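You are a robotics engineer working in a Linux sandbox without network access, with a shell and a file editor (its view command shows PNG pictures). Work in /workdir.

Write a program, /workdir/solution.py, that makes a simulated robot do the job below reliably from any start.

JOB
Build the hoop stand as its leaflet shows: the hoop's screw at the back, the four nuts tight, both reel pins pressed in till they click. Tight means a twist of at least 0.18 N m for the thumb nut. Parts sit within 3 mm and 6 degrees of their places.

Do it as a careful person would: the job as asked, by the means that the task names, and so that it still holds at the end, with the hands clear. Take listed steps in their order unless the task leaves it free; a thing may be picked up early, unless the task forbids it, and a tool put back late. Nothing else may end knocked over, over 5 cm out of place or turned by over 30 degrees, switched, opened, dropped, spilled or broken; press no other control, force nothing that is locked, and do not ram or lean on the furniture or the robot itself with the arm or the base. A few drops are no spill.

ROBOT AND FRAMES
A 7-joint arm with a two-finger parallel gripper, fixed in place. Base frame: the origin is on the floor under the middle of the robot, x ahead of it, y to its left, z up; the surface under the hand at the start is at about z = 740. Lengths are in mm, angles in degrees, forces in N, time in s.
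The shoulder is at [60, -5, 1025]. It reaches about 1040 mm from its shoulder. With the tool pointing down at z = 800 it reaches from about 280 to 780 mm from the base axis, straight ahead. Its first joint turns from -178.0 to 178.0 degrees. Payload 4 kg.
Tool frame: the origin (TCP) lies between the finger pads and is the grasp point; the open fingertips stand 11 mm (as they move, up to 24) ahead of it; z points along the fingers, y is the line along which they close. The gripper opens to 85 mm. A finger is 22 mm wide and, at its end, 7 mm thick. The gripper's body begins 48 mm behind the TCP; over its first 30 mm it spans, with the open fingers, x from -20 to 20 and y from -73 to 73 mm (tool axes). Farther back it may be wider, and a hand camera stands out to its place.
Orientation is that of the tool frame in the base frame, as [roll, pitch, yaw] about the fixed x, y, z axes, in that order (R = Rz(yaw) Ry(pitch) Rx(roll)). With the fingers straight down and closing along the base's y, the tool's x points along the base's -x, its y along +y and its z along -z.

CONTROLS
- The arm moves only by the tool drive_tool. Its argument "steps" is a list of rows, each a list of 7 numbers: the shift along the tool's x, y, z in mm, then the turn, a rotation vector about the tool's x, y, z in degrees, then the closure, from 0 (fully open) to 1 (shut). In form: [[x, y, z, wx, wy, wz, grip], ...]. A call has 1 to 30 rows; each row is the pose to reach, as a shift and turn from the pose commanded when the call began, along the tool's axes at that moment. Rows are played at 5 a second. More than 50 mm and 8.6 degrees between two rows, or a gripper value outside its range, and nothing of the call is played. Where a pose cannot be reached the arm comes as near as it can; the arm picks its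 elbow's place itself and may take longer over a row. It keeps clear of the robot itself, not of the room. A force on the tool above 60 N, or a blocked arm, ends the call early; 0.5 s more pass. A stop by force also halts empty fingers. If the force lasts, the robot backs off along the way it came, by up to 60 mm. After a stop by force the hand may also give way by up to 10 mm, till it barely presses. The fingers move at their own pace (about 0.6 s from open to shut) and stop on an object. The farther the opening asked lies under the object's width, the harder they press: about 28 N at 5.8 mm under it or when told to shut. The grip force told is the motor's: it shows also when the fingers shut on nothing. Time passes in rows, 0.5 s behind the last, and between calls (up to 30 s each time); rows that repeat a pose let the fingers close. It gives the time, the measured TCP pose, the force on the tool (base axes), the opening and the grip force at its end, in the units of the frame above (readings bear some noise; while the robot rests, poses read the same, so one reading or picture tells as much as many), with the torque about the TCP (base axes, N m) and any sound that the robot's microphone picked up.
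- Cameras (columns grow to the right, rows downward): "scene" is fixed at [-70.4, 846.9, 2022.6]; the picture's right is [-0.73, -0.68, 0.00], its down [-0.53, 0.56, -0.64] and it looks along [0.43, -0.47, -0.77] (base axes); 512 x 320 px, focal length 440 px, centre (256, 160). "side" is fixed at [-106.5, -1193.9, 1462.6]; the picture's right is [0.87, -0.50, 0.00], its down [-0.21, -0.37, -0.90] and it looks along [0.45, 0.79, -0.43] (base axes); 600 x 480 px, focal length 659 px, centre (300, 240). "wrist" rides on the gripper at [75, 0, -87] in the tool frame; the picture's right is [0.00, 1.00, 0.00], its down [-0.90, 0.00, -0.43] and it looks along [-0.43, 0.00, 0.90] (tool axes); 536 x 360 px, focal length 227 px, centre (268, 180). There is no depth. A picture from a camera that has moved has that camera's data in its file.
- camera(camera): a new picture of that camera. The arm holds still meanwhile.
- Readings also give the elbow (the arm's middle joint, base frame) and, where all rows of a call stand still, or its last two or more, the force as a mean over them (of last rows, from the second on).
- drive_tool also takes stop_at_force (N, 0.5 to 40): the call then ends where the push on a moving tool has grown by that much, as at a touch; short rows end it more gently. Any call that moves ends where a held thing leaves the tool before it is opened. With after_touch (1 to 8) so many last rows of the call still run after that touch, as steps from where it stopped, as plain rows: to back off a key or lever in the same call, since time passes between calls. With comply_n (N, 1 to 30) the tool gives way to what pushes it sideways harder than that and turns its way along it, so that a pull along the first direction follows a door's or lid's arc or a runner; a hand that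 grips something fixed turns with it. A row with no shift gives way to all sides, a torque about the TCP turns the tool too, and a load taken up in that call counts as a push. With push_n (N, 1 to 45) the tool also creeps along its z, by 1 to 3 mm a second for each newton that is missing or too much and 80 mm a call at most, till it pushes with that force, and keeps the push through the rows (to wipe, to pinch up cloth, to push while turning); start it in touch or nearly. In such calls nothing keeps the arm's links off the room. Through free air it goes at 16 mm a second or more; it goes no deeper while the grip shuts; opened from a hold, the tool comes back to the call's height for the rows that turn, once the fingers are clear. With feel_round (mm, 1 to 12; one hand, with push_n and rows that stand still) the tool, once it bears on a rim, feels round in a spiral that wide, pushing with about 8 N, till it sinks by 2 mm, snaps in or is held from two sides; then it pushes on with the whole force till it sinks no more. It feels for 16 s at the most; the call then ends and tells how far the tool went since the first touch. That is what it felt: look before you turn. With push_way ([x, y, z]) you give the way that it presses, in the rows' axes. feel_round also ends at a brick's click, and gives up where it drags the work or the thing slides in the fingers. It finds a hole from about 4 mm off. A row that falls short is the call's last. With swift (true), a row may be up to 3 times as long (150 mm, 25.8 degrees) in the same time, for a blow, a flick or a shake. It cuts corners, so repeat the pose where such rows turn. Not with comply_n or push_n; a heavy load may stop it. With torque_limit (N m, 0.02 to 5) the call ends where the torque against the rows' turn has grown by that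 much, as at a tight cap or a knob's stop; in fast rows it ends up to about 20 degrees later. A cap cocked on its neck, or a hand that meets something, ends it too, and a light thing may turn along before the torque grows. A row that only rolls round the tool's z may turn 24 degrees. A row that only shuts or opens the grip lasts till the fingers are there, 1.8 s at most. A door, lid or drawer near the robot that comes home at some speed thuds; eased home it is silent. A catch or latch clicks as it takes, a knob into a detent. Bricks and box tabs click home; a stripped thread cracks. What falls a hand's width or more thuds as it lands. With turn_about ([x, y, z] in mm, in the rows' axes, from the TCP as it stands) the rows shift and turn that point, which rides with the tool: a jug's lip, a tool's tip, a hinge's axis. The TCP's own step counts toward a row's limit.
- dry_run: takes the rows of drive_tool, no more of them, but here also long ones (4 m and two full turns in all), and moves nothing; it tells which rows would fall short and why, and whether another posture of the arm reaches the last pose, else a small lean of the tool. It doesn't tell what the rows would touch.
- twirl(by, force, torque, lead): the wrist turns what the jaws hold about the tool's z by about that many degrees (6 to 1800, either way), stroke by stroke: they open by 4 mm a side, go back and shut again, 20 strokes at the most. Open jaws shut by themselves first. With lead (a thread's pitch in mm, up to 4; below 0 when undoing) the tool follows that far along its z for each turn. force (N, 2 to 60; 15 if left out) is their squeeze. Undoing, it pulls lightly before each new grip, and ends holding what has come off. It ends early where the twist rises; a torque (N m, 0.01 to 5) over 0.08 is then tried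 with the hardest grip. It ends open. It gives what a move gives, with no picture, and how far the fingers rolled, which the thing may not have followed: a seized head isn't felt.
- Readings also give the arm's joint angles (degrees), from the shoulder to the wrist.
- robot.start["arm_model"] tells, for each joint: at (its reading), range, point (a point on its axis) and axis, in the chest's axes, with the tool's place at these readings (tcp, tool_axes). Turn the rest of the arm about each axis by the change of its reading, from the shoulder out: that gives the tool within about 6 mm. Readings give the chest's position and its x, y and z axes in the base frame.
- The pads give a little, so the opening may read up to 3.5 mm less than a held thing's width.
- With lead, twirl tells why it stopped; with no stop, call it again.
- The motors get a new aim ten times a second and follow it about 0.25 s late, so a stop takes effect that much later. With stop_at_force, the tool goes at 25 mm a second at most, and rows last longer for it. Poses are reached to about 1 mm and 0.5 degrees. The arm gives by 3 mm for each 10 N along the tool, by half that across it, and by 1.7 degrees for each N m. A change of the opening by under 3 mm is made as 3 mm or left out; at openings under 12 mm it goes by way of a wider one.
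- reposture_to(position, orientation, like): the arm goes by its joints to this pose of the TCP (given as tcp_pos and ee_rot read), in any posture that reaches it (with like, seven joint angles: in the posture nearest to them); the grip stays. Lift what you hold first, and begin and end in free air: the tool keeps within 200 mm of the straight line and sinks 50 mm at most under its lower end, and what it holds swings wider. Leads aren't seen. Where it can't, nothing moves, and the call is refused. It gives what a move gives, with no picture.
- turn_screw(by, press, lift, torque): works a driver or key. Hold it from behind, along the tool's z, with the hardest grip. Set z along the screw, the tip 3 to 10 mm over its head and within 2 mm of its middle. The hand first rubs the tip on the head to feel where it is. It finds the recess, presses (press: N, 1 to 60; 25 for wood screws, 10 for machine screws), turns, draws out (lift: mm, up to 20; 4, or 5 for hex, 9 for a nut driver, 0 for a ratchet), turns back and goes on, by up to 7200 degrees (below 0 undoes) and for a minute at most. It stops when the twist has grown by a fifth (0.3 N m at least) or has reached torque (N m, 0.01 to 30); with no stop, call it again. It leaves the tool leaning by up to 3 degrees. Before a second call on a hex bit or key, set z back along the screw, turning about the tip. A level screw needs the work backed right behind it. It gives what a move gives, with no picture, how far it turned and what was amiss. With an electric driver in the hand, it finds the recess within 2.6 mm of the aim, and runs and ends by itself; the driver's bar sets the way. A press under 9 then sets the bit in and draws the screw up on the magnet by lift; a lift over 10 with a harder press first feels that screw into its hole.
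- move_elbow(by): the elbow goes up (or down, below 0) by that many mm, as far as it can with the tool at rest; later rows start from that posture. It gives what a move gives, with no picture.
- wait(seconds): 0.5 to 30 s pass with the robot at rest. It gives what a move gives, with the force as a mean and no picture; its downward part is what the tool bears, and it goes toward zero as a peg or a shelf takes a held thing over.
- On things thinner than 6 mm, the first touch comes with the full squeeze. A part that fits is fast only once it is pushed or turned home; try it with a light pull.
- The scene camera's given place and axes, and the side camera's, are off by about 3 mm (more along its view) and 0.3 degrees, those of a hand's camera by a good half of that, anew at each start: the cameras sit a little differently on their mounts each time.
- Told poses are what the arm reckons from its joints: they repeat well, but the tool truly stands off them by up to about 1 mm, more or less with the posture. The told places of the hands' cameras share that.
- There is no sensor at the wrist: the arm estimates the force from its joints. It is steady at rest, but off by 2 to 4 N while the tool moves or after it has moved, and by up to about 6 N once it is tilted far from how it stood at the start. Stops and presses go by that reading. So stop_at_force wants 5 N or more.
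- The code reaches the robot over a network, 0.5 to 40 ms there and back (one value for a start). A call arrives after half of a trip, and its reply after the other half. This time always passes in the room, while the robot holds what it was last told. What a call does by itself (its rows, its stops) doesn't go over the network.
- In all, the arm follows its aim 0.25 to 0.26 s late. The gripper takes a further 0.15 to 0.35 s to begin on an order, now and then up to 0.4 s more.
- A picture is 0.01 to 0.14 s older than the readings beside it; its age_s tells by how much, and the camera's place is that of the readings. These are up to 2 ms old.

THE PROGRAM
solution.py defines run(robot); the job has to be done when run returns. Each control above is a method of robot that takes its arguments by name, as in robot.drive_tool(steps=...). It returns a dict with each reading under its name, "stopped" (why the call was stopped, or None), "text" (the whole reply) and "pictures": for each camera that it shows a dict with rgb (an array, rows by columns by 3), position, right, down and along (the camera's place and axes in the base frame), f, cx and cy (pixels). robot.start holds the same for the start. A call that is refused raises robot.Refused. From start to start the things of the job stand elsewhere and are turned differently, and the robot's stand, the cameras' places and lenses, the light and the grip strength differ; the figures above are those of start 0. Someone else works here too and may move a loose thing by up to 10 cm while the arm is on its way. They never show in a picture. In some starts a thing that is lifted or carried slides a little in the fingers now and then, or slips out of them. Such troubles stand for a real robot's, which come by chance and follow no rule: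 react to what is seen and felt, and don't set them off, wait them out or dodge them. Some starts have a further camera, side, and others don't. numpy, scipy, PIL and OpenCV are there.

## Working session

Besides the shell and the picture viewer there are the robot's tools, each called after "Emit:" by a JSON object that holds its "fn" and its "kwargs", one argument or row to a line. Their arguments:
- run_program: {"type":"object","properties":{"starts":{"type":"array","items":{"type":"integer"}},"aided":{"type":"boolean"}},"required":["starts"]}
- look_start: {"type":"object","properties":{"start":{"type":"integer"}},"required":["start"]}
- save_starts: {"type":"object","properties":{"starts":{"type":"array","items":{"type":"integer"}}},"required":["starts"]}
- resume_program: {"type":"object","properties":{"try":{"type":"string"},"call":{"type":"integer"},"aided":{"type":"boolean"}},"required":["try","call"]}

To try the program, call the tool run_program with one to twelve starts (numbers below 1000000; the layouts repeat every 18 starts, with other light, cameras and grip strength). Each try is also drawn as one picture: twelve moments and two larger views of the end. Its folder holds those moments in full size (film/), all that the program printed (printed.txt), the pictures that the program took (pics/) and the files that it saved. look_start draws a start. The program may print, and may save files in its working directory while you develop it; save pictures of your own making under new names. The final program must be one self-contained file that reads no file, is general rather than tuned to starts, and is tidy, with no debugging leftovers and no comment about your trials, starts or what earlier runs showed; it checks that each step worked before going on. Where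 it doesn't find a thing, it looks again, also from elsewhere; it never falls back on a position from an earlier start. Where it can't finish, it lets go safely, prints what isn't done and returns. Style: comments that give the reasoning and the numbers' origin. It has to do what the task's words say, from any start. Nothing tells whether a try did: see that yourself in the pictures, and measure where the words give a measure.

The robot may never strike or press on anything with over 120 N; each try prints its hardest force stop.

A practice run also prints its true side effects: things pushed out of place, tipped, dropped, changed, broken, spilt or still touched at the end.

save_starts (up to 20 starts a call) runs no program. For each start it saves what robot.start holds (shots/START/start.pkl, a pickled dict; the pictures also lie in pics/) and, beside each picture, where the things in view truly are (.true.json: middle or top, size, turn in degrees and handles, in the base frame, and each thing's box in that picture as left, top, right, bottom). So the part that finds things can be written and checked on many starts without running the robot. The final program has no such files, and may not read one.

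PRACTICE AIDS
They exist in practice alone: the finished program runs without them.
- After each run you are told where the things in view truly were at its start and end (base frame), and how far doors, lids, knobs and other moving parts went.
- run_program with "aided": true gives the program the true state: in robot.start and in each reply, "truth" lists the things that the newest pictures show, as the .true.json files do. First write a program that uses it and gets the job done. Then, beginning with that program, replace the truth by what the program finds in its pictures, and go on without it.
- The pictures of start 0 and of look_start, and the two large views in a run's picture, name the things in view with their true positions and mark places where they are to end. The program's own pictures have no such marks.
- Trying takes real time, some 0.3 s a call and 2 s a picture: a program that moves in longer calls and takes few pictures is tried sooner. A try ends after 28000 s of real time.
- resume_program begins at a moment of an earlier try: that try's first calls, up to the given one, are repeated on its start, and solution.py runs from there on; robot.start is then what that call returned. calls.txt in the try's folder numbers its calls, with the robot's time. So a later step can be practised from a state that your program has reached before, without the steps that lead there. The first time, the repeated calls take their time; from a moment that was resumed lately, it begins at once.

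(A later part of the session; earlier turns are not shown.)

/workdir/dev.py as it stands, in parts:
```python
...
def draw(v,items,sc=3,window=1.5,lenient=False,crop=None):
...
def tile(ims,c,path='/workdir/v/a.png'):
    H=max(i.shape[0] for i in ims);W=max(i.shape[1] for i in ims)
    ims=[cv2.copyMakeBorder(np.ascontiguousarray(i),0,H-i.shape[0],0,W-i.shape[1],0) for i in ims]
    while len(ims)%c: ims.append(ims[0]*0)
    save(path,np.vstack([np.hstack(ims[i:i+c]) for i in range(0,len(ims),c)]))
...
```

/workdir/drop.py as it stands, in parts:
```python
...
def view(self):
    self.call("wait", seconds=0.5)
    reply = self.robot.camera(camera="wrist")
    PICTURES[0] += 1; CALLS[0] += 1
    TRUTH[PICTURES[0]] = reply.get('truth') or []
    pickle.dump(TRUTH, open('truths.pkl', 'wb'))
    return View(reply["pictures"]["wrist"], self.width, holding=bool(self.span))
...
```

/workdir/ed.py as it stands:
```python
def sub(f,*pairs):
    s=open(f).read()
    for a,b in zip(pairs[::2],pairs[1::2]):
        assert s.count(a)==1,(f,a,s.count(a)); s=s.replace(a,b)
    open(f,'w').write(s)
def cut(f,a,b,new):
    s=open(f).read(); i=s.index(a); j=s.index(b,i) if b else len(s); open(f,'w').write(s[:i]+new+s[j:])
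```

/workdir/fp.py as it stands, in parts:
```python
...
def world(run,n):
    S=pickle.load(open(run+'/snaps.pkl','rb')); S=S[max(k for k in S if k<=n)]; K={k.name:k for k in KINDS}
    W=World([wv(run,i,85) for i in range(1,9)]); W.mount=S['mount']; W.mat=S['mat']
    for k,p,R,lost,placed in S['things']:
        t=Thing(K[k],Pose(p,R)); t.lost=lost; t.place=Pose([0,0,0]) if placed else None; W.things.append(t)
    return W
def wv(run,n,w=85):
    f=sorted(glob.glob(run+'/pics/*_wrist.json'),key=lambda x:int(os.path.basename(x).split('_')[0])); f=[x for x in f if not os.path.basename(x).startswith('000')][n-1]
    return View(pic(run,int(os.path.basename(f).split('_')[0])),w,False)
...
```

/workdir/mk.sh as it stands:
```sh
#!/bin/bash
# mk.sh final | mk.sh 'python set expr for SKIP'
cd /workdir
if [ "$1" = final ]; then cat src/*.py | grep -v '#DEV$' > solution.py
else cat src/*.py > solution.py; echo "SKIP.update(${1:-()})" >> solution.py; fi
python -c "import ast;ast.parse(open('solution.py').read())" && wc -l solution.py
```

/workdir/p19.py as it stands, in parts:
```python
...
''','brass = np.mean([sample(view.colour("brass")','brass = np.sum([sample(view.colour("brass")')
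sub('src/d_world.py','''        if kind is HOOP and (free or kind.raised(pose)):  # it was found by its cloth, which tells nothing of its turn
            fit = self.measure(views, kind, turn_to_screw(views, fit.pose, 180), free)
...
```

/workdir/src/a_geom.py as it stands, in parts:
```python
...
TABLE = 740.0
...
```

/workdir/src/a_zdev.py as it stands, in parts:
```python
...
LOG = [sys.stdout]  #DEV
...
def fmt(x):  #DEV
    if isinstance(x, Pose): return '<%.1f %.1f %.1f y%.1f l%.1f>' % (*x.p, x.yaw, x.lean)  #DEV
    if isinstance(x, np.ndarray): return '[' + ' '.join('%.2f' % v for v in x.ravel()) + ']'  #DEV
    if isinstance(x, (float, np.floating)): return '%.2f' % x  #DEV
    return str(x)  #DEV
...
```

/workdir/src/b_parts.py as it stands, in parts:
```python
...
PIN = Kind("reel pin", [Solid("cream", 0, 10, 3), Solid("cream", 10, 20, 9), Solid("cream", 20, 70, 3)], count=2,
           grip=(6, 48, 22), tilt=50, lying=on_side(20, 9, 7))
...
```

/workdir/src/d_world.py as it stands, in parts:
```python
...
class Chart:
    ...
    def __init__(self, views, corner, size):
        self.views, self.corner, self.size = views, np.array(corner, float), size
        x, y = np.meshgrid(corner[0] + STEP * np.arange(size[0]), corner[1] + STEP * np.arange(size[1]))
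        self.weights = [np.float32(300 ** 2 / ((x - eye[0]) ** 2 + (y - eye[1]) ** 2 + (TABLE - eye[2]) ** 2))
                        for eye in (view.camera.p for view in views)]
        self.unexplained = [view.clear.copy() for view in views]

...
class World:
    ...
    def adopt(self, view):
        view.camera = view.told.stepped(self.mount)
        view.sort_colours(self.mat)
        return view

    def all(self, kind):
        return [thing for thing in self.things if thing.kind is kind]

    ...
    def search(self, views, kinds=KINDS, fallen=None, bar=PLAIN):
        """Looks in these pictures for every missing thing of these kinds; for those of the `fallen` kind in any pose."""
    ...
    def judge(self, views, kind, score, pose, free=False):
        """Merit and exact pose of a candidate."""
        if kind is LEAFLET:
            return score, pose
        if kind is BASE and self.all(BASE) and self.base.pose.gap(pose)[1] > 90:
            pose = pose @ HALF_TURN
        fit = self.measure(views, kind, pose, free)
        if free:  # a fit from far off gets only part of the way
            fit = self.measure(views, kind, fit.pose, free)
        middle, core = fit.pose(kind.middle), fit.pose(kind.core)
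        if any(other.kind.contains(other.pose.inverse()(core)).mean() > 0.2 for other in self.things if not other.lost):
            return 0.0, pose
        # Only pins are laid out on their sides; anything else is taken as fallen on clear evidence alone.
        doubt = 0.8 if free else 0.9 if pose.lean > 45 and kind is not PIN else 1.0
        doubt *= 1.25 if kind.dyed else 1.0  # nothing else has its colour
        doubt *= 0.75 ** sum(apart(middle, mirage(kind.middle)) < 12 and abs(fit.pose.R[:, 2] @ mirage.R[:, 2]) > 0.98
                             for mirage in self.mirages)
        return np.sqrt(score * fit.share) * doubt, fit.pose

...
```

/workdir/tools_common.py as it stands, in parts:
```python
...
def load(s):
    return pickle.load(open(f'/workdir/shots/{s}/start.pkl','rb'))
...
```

```bash
cd /workdir; export OMP_NUM_THREADS=1; (timeout 560 python t3.py 0 1 2 3 4 5 6 7 8 9 10 11 12 13 14 17 > /tmp/t3.out 2>&1 &) ; timeout 560 python fg3.py 245 246 247 248 249 250 > /tmp/fg3.out 2>&1; cat /tmp/t3.out | cut -c1-200; cat /tmp/fg3.out | cut -c1-220
```

```text
0 11s [] [] [0.63 1.19 0.76 0.11 0.02 0.09]
1 11s [] [('hoop', [2.7, -0.0, 0.0]), ('pincushion', [3.1, -0.0, 0.0])] [ 0.76 -1.05 -1.62 -0.03 -0.1  -0.16]
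2 15s [] [] [ 1.44 -0.04 -1.19 -0.01 -0.1  -0.04]
3 11s [] [] [-0.34  0.09  1.16  0.09 -0.06 -0.03]
4 11s [] [] [-0.58  0.22 -2.71  0.06  0.07 -0.21]
5 11s [] [('seat ring', [2.6, 0.1, 0.0]), ('pillar', [2.7, 0.0, 0.0])] [-0.34  0.48  0.04 -0.07  0.01 -0.14]
6 11s [] [] [-0.42  1.34 -0.04  0.1  -0.05 -0.  ]
7 11s [] [] [ 0.61  0.26 -3.19 -0.03  0.01 -0.01]
8 11s [] [] [ 0.94 -1.72  0.96  0.12 -0.11 -0.01]
9 11s [] [('green reel', [2.8, 0.0, 0.0])] [ 1.29 -1.12 -3.82 -0.08 -0.05 -0.17]
10 11s [] [] [ 1.13 -1.29 -0.19  0.    0.06 -0.22]
11 14s [] [] [ 0.82 -1.71  2.22  0.13 -0.06 -0.05]
12 10s [] [('seat ring', [2.9, -0.0, 0.0]), ('pillar', [2.6, 0.0, 0.0]), ('pillar', [3.1, 0.0, 0.0]), ('pillar', [2.9, -0.0, 0.0])] [-0.59  0.24 -1.95  0.01 -0.08  0.  ]
13 10s [] [('pillar', [2.5, 0.0, 0.0])] [-0.53 -0.62  0.26  0.14 -0.05 -0.06]
14 13s [] [] [ 0.69 -0.06  0.59 -0.07 -0.15 -0.12]
17 13s [] [] [ 0.11  1.2  -0.75  0.08  0.03 -0.05]
245 bare 9 pill 0.21/0.38/0.00 nut 0.00/0.00/0.00 pin 0.25/0.24/0.35 reel 0.00/0.00/0.00 pinc 0.00/0.00/0.00 ring 0.00/0.00/0.18 hoop 0.00/0.00/0.12 ring 0.00/0.00/0.00
245 circ 31 pill 0.22/0.28/0.00 nut 0.00/0.00/0.00 pin 0.22/0.21/0.28 reel 0.00/0.00/0.00 pinc 0.00/0.00/0.00 ring 0.00/0.00/0.00
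245 one  15 pill 0.00/0.00/0.00 nut 0.00/0.00/0.00 pin 0.34/0.00/0.00 reel 0.00/0.00/0.00 pinc 0.00/0.00/0.00
245 one  24 pill 0.23/0.00/0.00 nut 0.00/0.00/0.00 pin 0.24/0.00/0.00 reel 0.00/0.00/0.00 pinc 0.00/0.00/0.00
245 one  39 pill 0.25/0.00/0.00 nut 0.00/0.00/0.00 pin 0.00/0.00/0.00 reel 0.00/0.00/0.00 pinc 0.00/0.00/0.00
245 one  50 pill 0.00/0.00/0.00 nut 0.00/0.00/0.00 pin 0.19/0.00/0.00 reel 0.00/0.00/0.00 pinc 0.00/0.00/0.00
245 one  73 pill 0.30/0.00/0.00 nut 0.00/0.00/0.00 pin 0.44/0.00/0.00 reel 0.00/0.00/0.00 pinc 0.00/0.00/0.00
245 one  87 pill 0.00/0.00/0.00 nut 0.00/0.00/0.00 pin 0.00/0.00/0.00 reel 0.00/0.00/0.00 pinc 0.00/0.00/0.00
246 bare 9 pill 0.12/0.28/0.00 nut 0.00/0.00/0.00 pin 0.21/0.18/0.35 reel 0.00/0.00/0.00 pinc 0.00/0.00/0.00 ring 0.00/0.00/0.00 hoop 0.00/0.00/0.10 ring 0.00/0.00/0.00
246 circ 33 pill 0.00/0.23/0.32 nut 0.00/0.00/0.00 pin 0.38/0.27/0.51 reel 0.00/0.00/0.00 pinc 0.00/0.00/0.00 ring 0.00/0.00/0.00
246 one  16 pill 0.18/0.00/0.00 nut 0.00/0.00/0.00 pin 0.24/0.00/0.00 reel 0.00/0.00/0.00 pinc 0.00/0.00/0.00
246 one  31 pill 0.00/0.00/0.00 nut 0.00/0.00/0.00 pin 0.31/0.00/0.00 reel 0.00/0.00/0.00 pinc 0.00/0.00/0.00
246 one  49 pill 0.17/0.00/0.00 nut 0.00/0.00/0.00 pin 0.00/0.00/0.00 reel 0.00/0.00/0.00 pinc 0.00/0.00/0.00
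246 one  60 pill 0.00/0.00/0.00 nut 0.00/0.00/0.00 pin 0.00/0.00/0.00 reel 0.00/0.00/0.00 pinc 0.00/0.00/0.00
246 one  80 pill 0.00/0.00/0.00 nut 0.00/0.00/0.00 pin 0.00/0.00/0.00 reel 0.00/0.00/0.00 pinc 0.00/0.00/0.00
246 one  89 pill 0.00/0.00/0.00 nut 0.00/0.00/0.00 pin 0.23/0.00/0.00 reel 0.00/0.00/0.00 pinc 0.00/0.00/0.00
247 bare 9 pill 0.18/0.29/0.00 nut 0.00/0.00/0.00 pin 0.23/0.22/0.33 reel 0.00/0.00/0.00 pinc 0.00/0.00/0.00 ring 0.00/0.00/0.14 hoop 0.00/0.00/0.13 ring 0.00/0.00/0.00
247 circ 33 pill 0.00/0.00/0.00 nut 0.00/0.00/0.00 pin 0.00/0.00/0.32 reel 0.00/0.00/0.00 pinc 0.00/0.00/0.00 ring 0.00/0.00/0.00
247 one  15 pill 0.00/0.00/0.00 nut 0.00/0.00/0.00 pin 0.29/0.00/0.00 reel 0.00/0.00/0.00 pinc 0.00/0.00/0.00
247 one  26 pill 0.00/0.00/0.00 nut 0.00/0.00/0.00 pin 0.34/0.00/0.00 reel 0.00/0.00/0.00 pinc 0.00/0.00/0.00
247 one  39 pill 0.00/0.00/0.00 nut 0.00/0.00/0.00 pin 0.31/0.00/0.00 reel 0.00/0.00/0.00 pinc 0.00/0.00/0.00
247 one  50 pill 0.00/0.00/0.00 nut 0.00/0.00/0.00 pin 0.29/0.00/0.00 reel 0.00/0.00/0.00 pinc 0.00/0.00/0.00
247 one  70 pill 0.23/0.00/0.00 nut 0.00/0.00/0.00 pin 0.71/0.00/0.00 reel 0.00/0.00/0.00 pinc 0.00/0.00/0.00
247 one  80 pill 0.18/0.00/0.00 nut 0.00/0.00/0.00 pin 0.21/0.00/0.00 reel 0.00/0.00/0.00 pinc 0.00/0.00/0.00
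248 bare 9 pill 0.00/0.23/0.00 nut 0.00/0.00/0.00 pin 0.22/0.21/0.37 reel 0.00/0.00/0.00 pinc 0.00/0.00/0.00 ring 0.00/0.00/0.00 hoop 0.00/0.00/0.11 ring 0.00/0.00/0.00
248 circ 36 pill 0.17/0.18/0.00 nut 0.00/0.00/0.00 pin 0.18/0.23/0.33 reel 0.00/0.00/0.00 pinc 0.00/0.00/0.00 ring 0.00/0.00/0.00
248 one  15 pill 0.00/0.00/0.00 nut 0.00/0.00/0.00 pin 0.00/0.00/0.00 reel 0.00/0.00/0.00 pinc 0.00/0.00/0.00
248 one  24 pill 0.19/0.00/0.00 nut 0.00/0.00/0.00 pin 0.46/0.00/0.00 reel 0.00/0.00/0.00 pinc 0.00/0.00/0.00
248 one  45 pill 0.27/0.00/0.00 nut 0.00/0.00/0.00 pin 0.00/0.00/0.00 reel 0.00/0.00/0.00 pinc 0.00/0.00/0.00
248 one  56 pill 0.00/0.00/0.00 nut 0.00/0.00/0.00 pin 0.00/0.00/0.00 reel 0.00/0.00/0.00 pinc 0.00/0.00/0.00
248 one  78 pill 0.00/0.00/0.00 nut 0.00/0.00/0.00 pin 0.43/0.00/0.00 reel 0.00/0.00/0.00 pinc 0.00/0.00/0.00
248 one  87 pill 0.00/0.00/0.00 nut 0.00/0.00/0.00 pin 0.00/0.00/0.00 reel 0.00/0.00/0.00 pinc 0.00/0.00/0.00
249 bare 9 pill 0.21/0.45/0.00 nut 0.00/0.00/0.00 pin 0.24/0.25/0.31 reel 0.00/0.00/0.00 pinc 0.00/0.00/0.00 ring 0.00/0.00/0.16 hoop 0.00/0.00/0.12 ring 0.00/0.00/0.00
249 circ 30 pill 0.00/0.42/0.00 nut 0.00/0.00/0.00 pin 0.37/0.37/0.44 reel 0.00/0.00/0.00 pinc 0.00/0.00/0.00 ring 0.00/0.00/0.00
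249 one  15 pill 0.00/0.00/0.00 nut 0.00/0.00/0.00 pin 0.45/0.00/0.00 reel 0.00/0.00/0.00 pinc 0.00/0.00/0.00
249 one  28 pill 0.28/0.00/0.00 nut 0.00/0.00/0.00 pin 0.36/0.00/0.00 reel 0.00/0.00/0.00 pinc 0.00/0.00/0.00
249 one  49 pill 0.29/0.00/0.00 nut 0.00/0.00/0.00 pin 0.24/0.00/0.00 reel 0.00/0.00/0.00 pinc 0.00/0.00/0.00
249 one  62 pill 0.00/0.00/0.00 nut 0.00/0.00/0.00 pin 0.18/0.00/0.00 reel 0.00/0.00/0.00 pinc 0.00/0.00/0.00
249 one  84 pill 0.30/0.00/0.00 nut 0.00/0.00/0.00 pin 0.63/0.00/0.00 reel 0.00/0.00/0.00 pinc 0.00/0.00/0.00
249 one  93 pill 0.00/0.00/0.00 nut 0.00/0.00/0.00 pin 0.21/0.00/0.00 reel 0.00/0.00/0.00 pinc 0.00/0.00/0.00
250 bare 9 pill 0.22/0.30/0.00 nut 0.00/0.00/0.00 pin 0.25/0.24/0.33 reel 0.00/0.00/0.00 pinc 0.00/0.00/0.00 ring 0.00/0.00/0.00 hoop 0.00/0.00/0.13 ring 0.00/0.00/0.00
250 circ 32 pill 0.23/0.23/0.00 nut 0.00/0.00/0.00 pin 0.19/0.22/0.33 reel 0.00/0.00/0.00 pinc 0.00/0.00/0.00 ring 0.00/0.00/0.00
250 one  15 pill 0.23/0.00/0.00 nut 0.00/0.00/0.00 pin 0.31/0.00/0.00 reel 0.00/0.00/0.00 pinc 0.00/0.00/0.00
250 one  24 pill 0.00/0.00/0.00 nut 0.00/0.00/0.00 pin 0.24/0.00/0.00 reel 0.00/0.00/0.00 pinc 0.00/0.00/0.00
250 one  38 pill 0.28/0.00/0.00 nut 0.00/0.00/0.00 pin 0.17/0.00/0.00 reel 0.00/0.00/0.00 pinc 0.00/0.00/0.00
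250 one  49 pill 0.26/0.00/0.00 nut 0.00/0.00/0.00 pin 0.32/0.00/0.00 reel 0.00/0.00/0.00 pinc 0.00/0.00/0.00
250 one  71 pill 0.25/0.00/0.00 nut 0.00/0.00/0.00 pin 0.26/0.00/0.00 reel 0.00/0.00/0.00 pinc 0.00/0.00/0.00
250 one  80 pill 0.00/0.00/0.00 nut 0.00/0.00/0.00 pin 0.19/0.00/0.00 reel 0.00/0.00/0.00 pinc 0.00/0.00/0.00
```

```bash
cd /workdir; export OMP_NUM_THREADS=1; cat > p21.py <<'EOF'
from ed import *
sub('src/d_world.py','''        doubt *= 1.25 if kind.dyed else 1.0  # nothing else has its colour
''','''        doubt *= 1.25 if kind.dyed or kind.wall else 1.0  # nothing else has such a colour or size
''')
EOF
python p21.py; cat > fg6.py <<'EOF'
from fp import *
LOG[0]=None
ims=[]
for st,n in ((247,70),(249,84)):
    run=f'runs/030_start{st}'; S=pickle.load(open(run+'/snaps.pkl','rb')); W=world(run,n); v=W.adopt(wv(run,n,S[n]['w']))
    PIN.count+=1; W.search([v],[PIN],bar=.55); PIN.count-=1
    print([(fmt(t.pose),t.lost) for t in W.all(PIN)])
    ims.append(draw(v,[(PIN,t.pose) for t in W.all(PIN)],sc=1.5,lenient=True))
tile(ims,2)
EOF
python fg6.py; (timeout 500 python mock.py 0 1 2 3 4 5 6 7 > /tmp/m1.out 2>&1 &); timeout 500 python mock.py 8 9 10 11 12 13 14 17 > /tmp/m2.out 2>&1; sleep 20; cat /tmp/m1.out /tmp/m2.out | cut -c1-250
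```

```text
[('<483.9 54.2 752.0 y97.8 l0.0>', False), ('<491.2 0.7 752.0 y7.8 l0.0>', False), ('<831.6 -422.8 751.4 y119.7 l97.0>', False)]
[('<620.1 67.7 752.0 y-67.3 l0.0>', False), ('<673.6 74.9 752.0 y-82.3 l0.0>', False), ('<491.3 276.0 751.4 y110.5 l97.0>', False)]
0 954s robot, 16s cpu clamp t20 s19 w15 o35 c0.1; PARK; PARK; pin t0 s96 w70 o85 c0.6; PARK; pin t50 s47 w6 o26 c0.1; pin t50 s47 w6 o26 c0.1
1 932s robot, 11s cpu pin t0 s96 w6 o26 c0.2; PARK; pin t50 s47 w6 o26 c0.1; pin t0 s96 w18 o38 c0.1; PARK; pin t50 s47 w6 o26 c0.2; green t20 s19 w32 o52 c0.1
j7! 180.2867632687642 at 0 [ 460.   -2. 1026.] 180
j7! 177.47997453879353 at 1 [ 463.    6. 1024.] 180
2 940s robot, 14s cpu pin t0 s96 w6 o26 c0.3; PARK; pin t50 s47 w6 o26 c0.1; pin t0 s0 w50 o70 c0.1; PARK; pin t50 s46 w6 o26 c0.2
3 924s robot, 13s cpu pillar t20 s19 w24 o44 c0.1; PARK; pin t50 s47 w6 o26 c0.1; pin t50 s46 w6 o19 c0.4; green t20 s19 w32 o52 c0.2
4 912s robot, 13s cpu pin t0 s96 w6 o26 c0.1; PARK; pin t50 s47 w6 o26 c0.2
5 932s robot, 13s cpu clamp t20 s19 w15 o35 c0.1; PARK; pin t0 s0 w50 o70 c0.1; PARK; pin t0 s96 w18 o38 c0.1; PARK; pin t50 s47 w6 o26 c0.2
6 974s robot, 15s cpu pillar t20 s19 w24 o44 c0.1; PARK; thumb t20 s19 w25 o45 c0.2; PARK; thumb t20 s19 w25 o45 c0.1; PARK; pin t0 s96 w70 o85 c0.3; PARK; pin t50 s46 w6 o26 c0.1; pin t0 s96 w6 o26 c0.2; PARK; pin t50 s47 w6 o26 c0.1
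7 947s robot, 12s cpu pillar t20 s19 w24 o44 c0.1; PARK; pin t0 s96 w6 o26 c0.1; PARK; pin t50 s47 w6 o26 c0.1; pin t0 s96 w70 o85 c0.3; PARK; pin t50 s47 w6 o26 c0.1
8 970s robot, 14s cpu pillar t20 s19 w24 o44 c0.1; PARK; pillar t32 s32 w24 o44 c0.1; PARK; pin t0 s96 w18 o38 c0.3; PARK; pin t50 s47 w6 o26 c0.2; pin t0 s0 w50 o70 c0.1; PARK; pin t0 s96 w18 o38 c0.1; PARK; pin t50 s47 w6 o26 c0.2
9 965s robot, 14s cpu pillar t20 s19 w24 o44 c0.1; PARK; pillar t20 s19 w24 o44 c0.1; PARK; pin t0 s96 w6 o26 c0.4; PARK; pin t50 s47 w6 o26 c0.1; pin t0 s96 w70 o85 c0.3; PARK; pin t50 s47 w6 o26 c0.1
10 945s robot, 14s cpu pillar t20 s19 w24 o44 c0.1; PARK; pin t0 s96 w6 o26 c0.1; PARK; pin t50 s47 w6 o26 c0.1; pin t0 s96 w6 o26 c0.1; PARK; pin t50 s47 w6 o26 c0.2
11 942s robot, 11s cpu clamp t20 s19 w15 o35 c0.1; PARK; pin t0 s96 w70 o85 c0.6; PARK; pin t50 s47 w6 o26 c0.2; pin t0 s96 w70 o85 c0.3; PARK; pin t50 s47 w6 o26 c0.1
12 942s robot, 14s cpu pillar t32 s32 w24 o44 c0.1; PARK; pillar t50 s50 w24 o44 c0.1; PARK; pin t0 s96 w18 o38 c0.1; PARK; pin t50 s47 w6 o26 c0.1
13 931s robot, 20s cpu pillar t25 s25 w24 o44 c0.1; PARK; pin t0 s96 w18 o38 c1.1; PARK; pin t50 s46 w6 o26 c0.2
14 942s robot, 13s cpu clamp t20 s19 w15 o35 c0.1; PARK; pin t0 s96 w70 o85 c0.3; PARK; pin t50 s47 w6 o26 c0.2; pin t0 s96 w70 o85 c0.3; PARK; pin t50 s46 w6 o26 c0.2; green t20 s19 w32 o52 c0.1
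17 975s robot, 13s cpu pillar t20 s19 w24 o44 c0.1; PARK; clamp t20 s19 w15 o35 c0.1; PARK; thumb t0 s0 w25 o45 c0.5; pin t0 s0 w50 o70 c1.2; PARK; pin t0 s96 w18 o38 c0.2; PARK; pin t50 s47 w6 o26 c0.1; pin t0 s96 w6 o26 c0.1; PARK; pin t50 s47 w6 o
```

View /workdir/v/a.png

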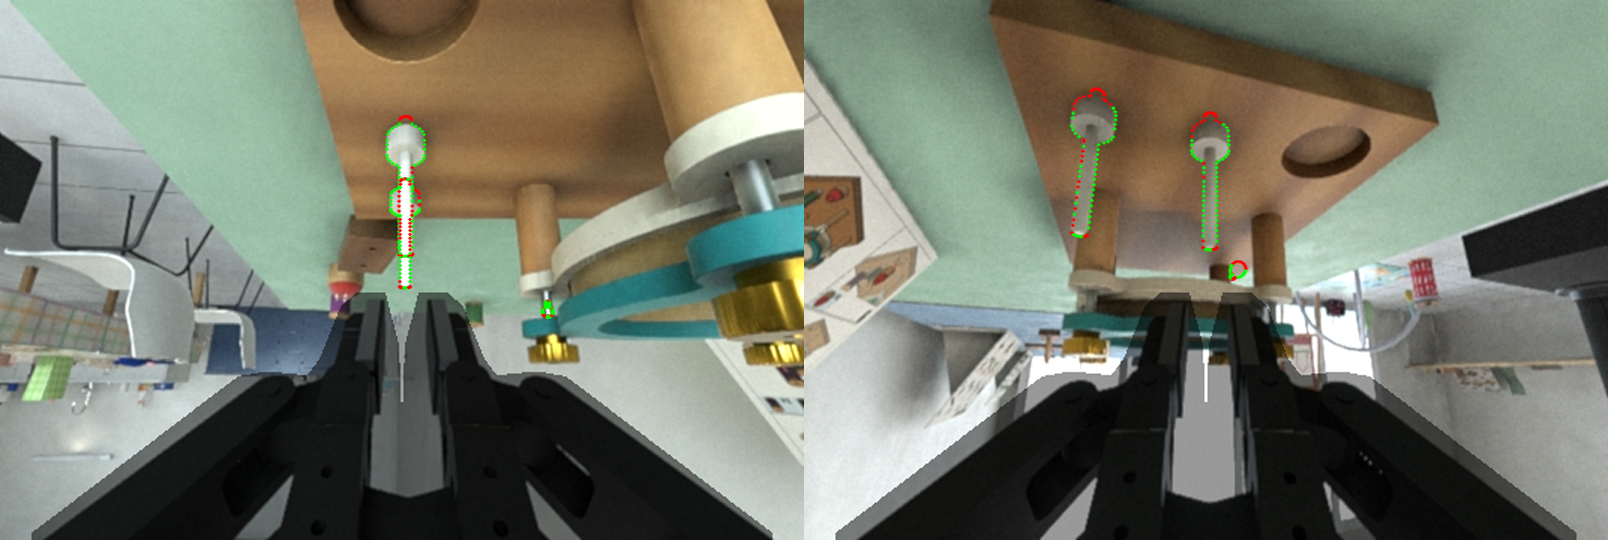

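```bash
cd /workdir; export OMP_NUM_THREADS=1; cat > p22.py <<'EOF'
from ed import *
sub('src/d_world.py','''        self.weights = [np.float32(300 ** 2 / ((x - eye[0]) ** 2 + (y - eye[1]) ** 2 + (TABLE - eye[2]) ** 2))
                        for eye in (view.camera.p for view in views)]
''','''        self.weights = []
        for eye in (view.camera.p for view in views):  # near pictures count more, those under 22 degrees not at all
            away, high = np.hypot(x - eye[0], y - eye[1]), eye[2] - TABLE
            self.weights.append(np.float32((300 / np.hypot(away, high)) ** 2 * (away < 2.5 * high)))
''')
EOF
python p22.py; python fg6.py; (timeout 500 python t3.py 0 1 2 3 4 5 6 7 8 9 10 11 12 13 14 17 > /tmp/t3.out 2>&1 &); timeout 500 python fr2.py 2>&1 | cut -c1-150; sleep 100; cut -c1-150 /tmp/t3.out
```

```text
[('<483.9 54.2 752.0 y97.8 l0.0>', False), ('<491.2 0.7 752.0 y7.8 l0.0>', False)]
[('<620.1 67.7 752.0 y-67.3 l0.0>', False), ('<673.6 74.9 752.0 y-82.3 l0.0>', False)]
300 hoop [622.0, 62.0, 801.0] 32 -152.0 6s
   m0.75 free sc0.80 [622.43 62.28 801.44] l33 y-151
   m0.75 free sc0.80 [622.43 62.28 801.44] l33 y-151
   m0.75 free sc0.80 [622.43 62.28 801.43] l33 y-151
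      grip (array([562.44,  42.11, 817.59]), 32, 8, 28, np.float64(0.3), 10, 10)
306 hoop [511.0, -11.0, 858.0] 23 -128.0 6s
   m0.80 free sc0.74 [511.50 -11.45 858.10] l23 y-128
   m0.80 free sc0.74 [511.50 -11.45 858.10] l23 y-128
   m0.80 free sc0.74 [511.50 -11.45 858.10] l23 y-128
      grip (array([540.63,  44.09, 875.7 ]), 20, 8, 28, np.float64(0.3), 6, 5)
310 hoop [573.0, -152.0, 770.0] 0 -77.0 5s
   m0.83 free sc0.89 [572.94 -151.54 770.41] l0 y-77
   m0.83 free sc0.89 [572.94 -151.54 770.42] l0 y-77
   m0.82 free sc0.89 [572.94 -151.54 770.41] l0 y-77
      grip (array([ 564.54, -214.79,  793.75]), 0, 8, 28, np.float64(0.3), 0, 0)
301 green reel [536.0, 1.0, 783.0] 0 -86.0 4s
   m0.56 rest sc0.39 [536.51 1.51 783.00] l0 y0
   m0.45 free sc0.38 [536.50 1.60 783.16] l179 y148
   m0.45 free sc0.39 [536.54 1.56 783.07] l180 y155
      grip (array([536.51,   1.51, 805.98]), 0, 32, 52, np.float64(0.3), 0, 0)
302 green reel [584.0, 258.0, 793.0] 0 151.0 5s
   m0.52 rest sc0.39 [585.01 258.15 793.00] l0 y0
   m0.46 rest sc0.36 [585.25 258.20 783.00] l0 y0
   m0.36 free sc0.49 [590.94 257.22 785.29] l66 y-110
      grip (array([585.01, 258.15, 815.98]), 0, 32, 52, np.float64(0.2), 0, 0)
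311 purple reel [528.0, 150.0, 793.0] 0 -96.0 4s
   m0.62 rest sc0.53 [528.16 151.17 793.00] l0 y0
   m0.51 rest sc0.50 [528.11 151.36 783.00] l0 y0
   m0.35 free sc0.60 [527.58 150.44 788.82] l80 y136
      grip (array([528.16, 151.17, 815.98]), 0, 32, 52, np.float64(0.2), 0, 0)
308 reel pin [511.0, 256.0, 764.0] 79 -57.0 3s
   m0.68 rest sc0.91 [511.78 255.78 769.17] l97 y-112
   m0.67 free sc0.79 [511.48 255.74 765.79] l77 y-17
   m0.67 free sc0.79 [511.48 255.74 765.78] l77 y-16
      grip (array([516.87, 268.33, 790.65]), 25, 18, 38, np.float64(0.4), 72, 0)
302 pincushion [543.0, 208.0, 771.0] 0 84.0 7s
   m0.63 rest sc0.68 [542.55 209.36 781.25] l0 y0
   m0.58 rest sc0.78 [543.39 208.16 784.00] l90 y-3
   m0.58 free sc0.68 [543.24 207.75 775.62] l73 y-98
      grip (array([546.67, 210.46, 799.87]), -20, 44, 64, np.float64(0.2), 20, 0)
307 thumb nut [517.0, 101.0, 864.0] 0 -28.0 3s
   m0.83 rest sc0.80 [517.75 101.04 864.00] l0 y0
   m0.54 free sc0.70 [517.88 100.81 864.53] l177 y145
   m0.50 free sc0.71 [518.19 101.39 868.03] l169 y124
      grip (array([517.75, 101.04, 884.56]), 0, 25, 45, np.float64(0.3), 0, 0)
308 thumb nut [408.0, 408.0, 864.0] 0 -95.0 3s
   m0.74 rest sc0.62 [408.35 408.22 864.00] l0 y0
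   m0.49 free sc0.62 [404.82 406.34 866.75] l98 y-66
   m0.48 free sc0.62 [405.51 408.43 868.76] l126 y-145
      grip (array([408.35, 408.22, 884.56]), 0, 25, 45, np.float64(0.3), 0, 0)
309 thumb nut [445.0, 0.0, 864.0] 0 160.0 2s
   m0.83 rest sc0.79 [444.92 -0.29 864.00] l0 y0
   m0.47 free sc0.72 [443.25 -1.79 868.99] l141 y-82
   m0.46 free sc0.72 [442.06 -3.30 865.95] l94 y131
      grip (array([444.92,  -0.29, 884.56]), 0, 25, 45, np.float64(0.3), 0, 0)
0 12s [] [] [0.63 1.19 0.76 0.11 0.02 0.09]
1 12s [] [('hoop', [2.7, -0.0, 0.0]), ('pincushion', [3.1, -0.0, 0.0])] [ 0.76 -1.05 -1.62 -0.03 -0.1  -0.16]
2 18s [] [] [ 1.44 -0.04 -1.19 -0.01 -0.1  -0.04]
3 12s [] [] [-0.34  0.09  1.16  0.09 -0.06 -0.03]
4 12s [] [] [-0.58  0.22 -2.71  0.06  0.07 -0.21]
5 12s [] [('seat ring', [2.6, 0.1, 0.0]), ('pillar', [2.7, 0.0, 0.0])] [-0.34  0.48  0.04 -0.07  0.01 -0.14]
6 12s [] [] [-0.42  1.34 -0.04  0.1  -0.05 -0.  ]
7 12s [] [] [ 0.61  0.26 -3.19 -0.03  0.01 -0.01]
8 12s [] [] [ 0.94 -1.72  0.96  0.12 -0.11 -0.01]
9 13s [] [('green reel', [2.8, 0.0, 0.0])] [ 1.29 -1.12 -3.82 -0.08 -0.05 -0.17]
10 13s [] [] [ 1.13 -1.29 -0.19  0.    0.06 -0.22]
11 17s [] [] [ 0.82 -1.71  2.22  0.13 -0.06 -0.05]
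```

```bash
cd /workdir; tail -4 /tmp/t3.out | cut -c1-120; ./mk.sh; cat drop.py >> solution.py; rm -rf old/src_032; cp -r src old/src_032; tail -3 solution.py
```

```text
9 13s [] [('green reel', [2.8, 0.0, 0.0])] [ 1.29 -1.12 -3.82 -0.08 -0.05 -0.17]
10 13s [] [] [ 1.13 -1.29 -0.19  0.    0.06 -0.22]
11 17s [] [] [ 0.82 -1.71  2.22  0.13 -0.06 -0.05]
12 13s [] [('seat ring', [2.9, -0.0, 0.0]), ('pillar', [2.6, 0.0, 0.0]), ('pillar', [3.1, 0.0, 0.0]), ('pillar', [2.9, -
1805 solution.py
            for thing in self.world.all(seat.kind):
                if thing.place is None: thing.lost = False
Job.insert, Job.find, Job.__init__, Arm.view, Job.build = insert, find, init, view, build
```

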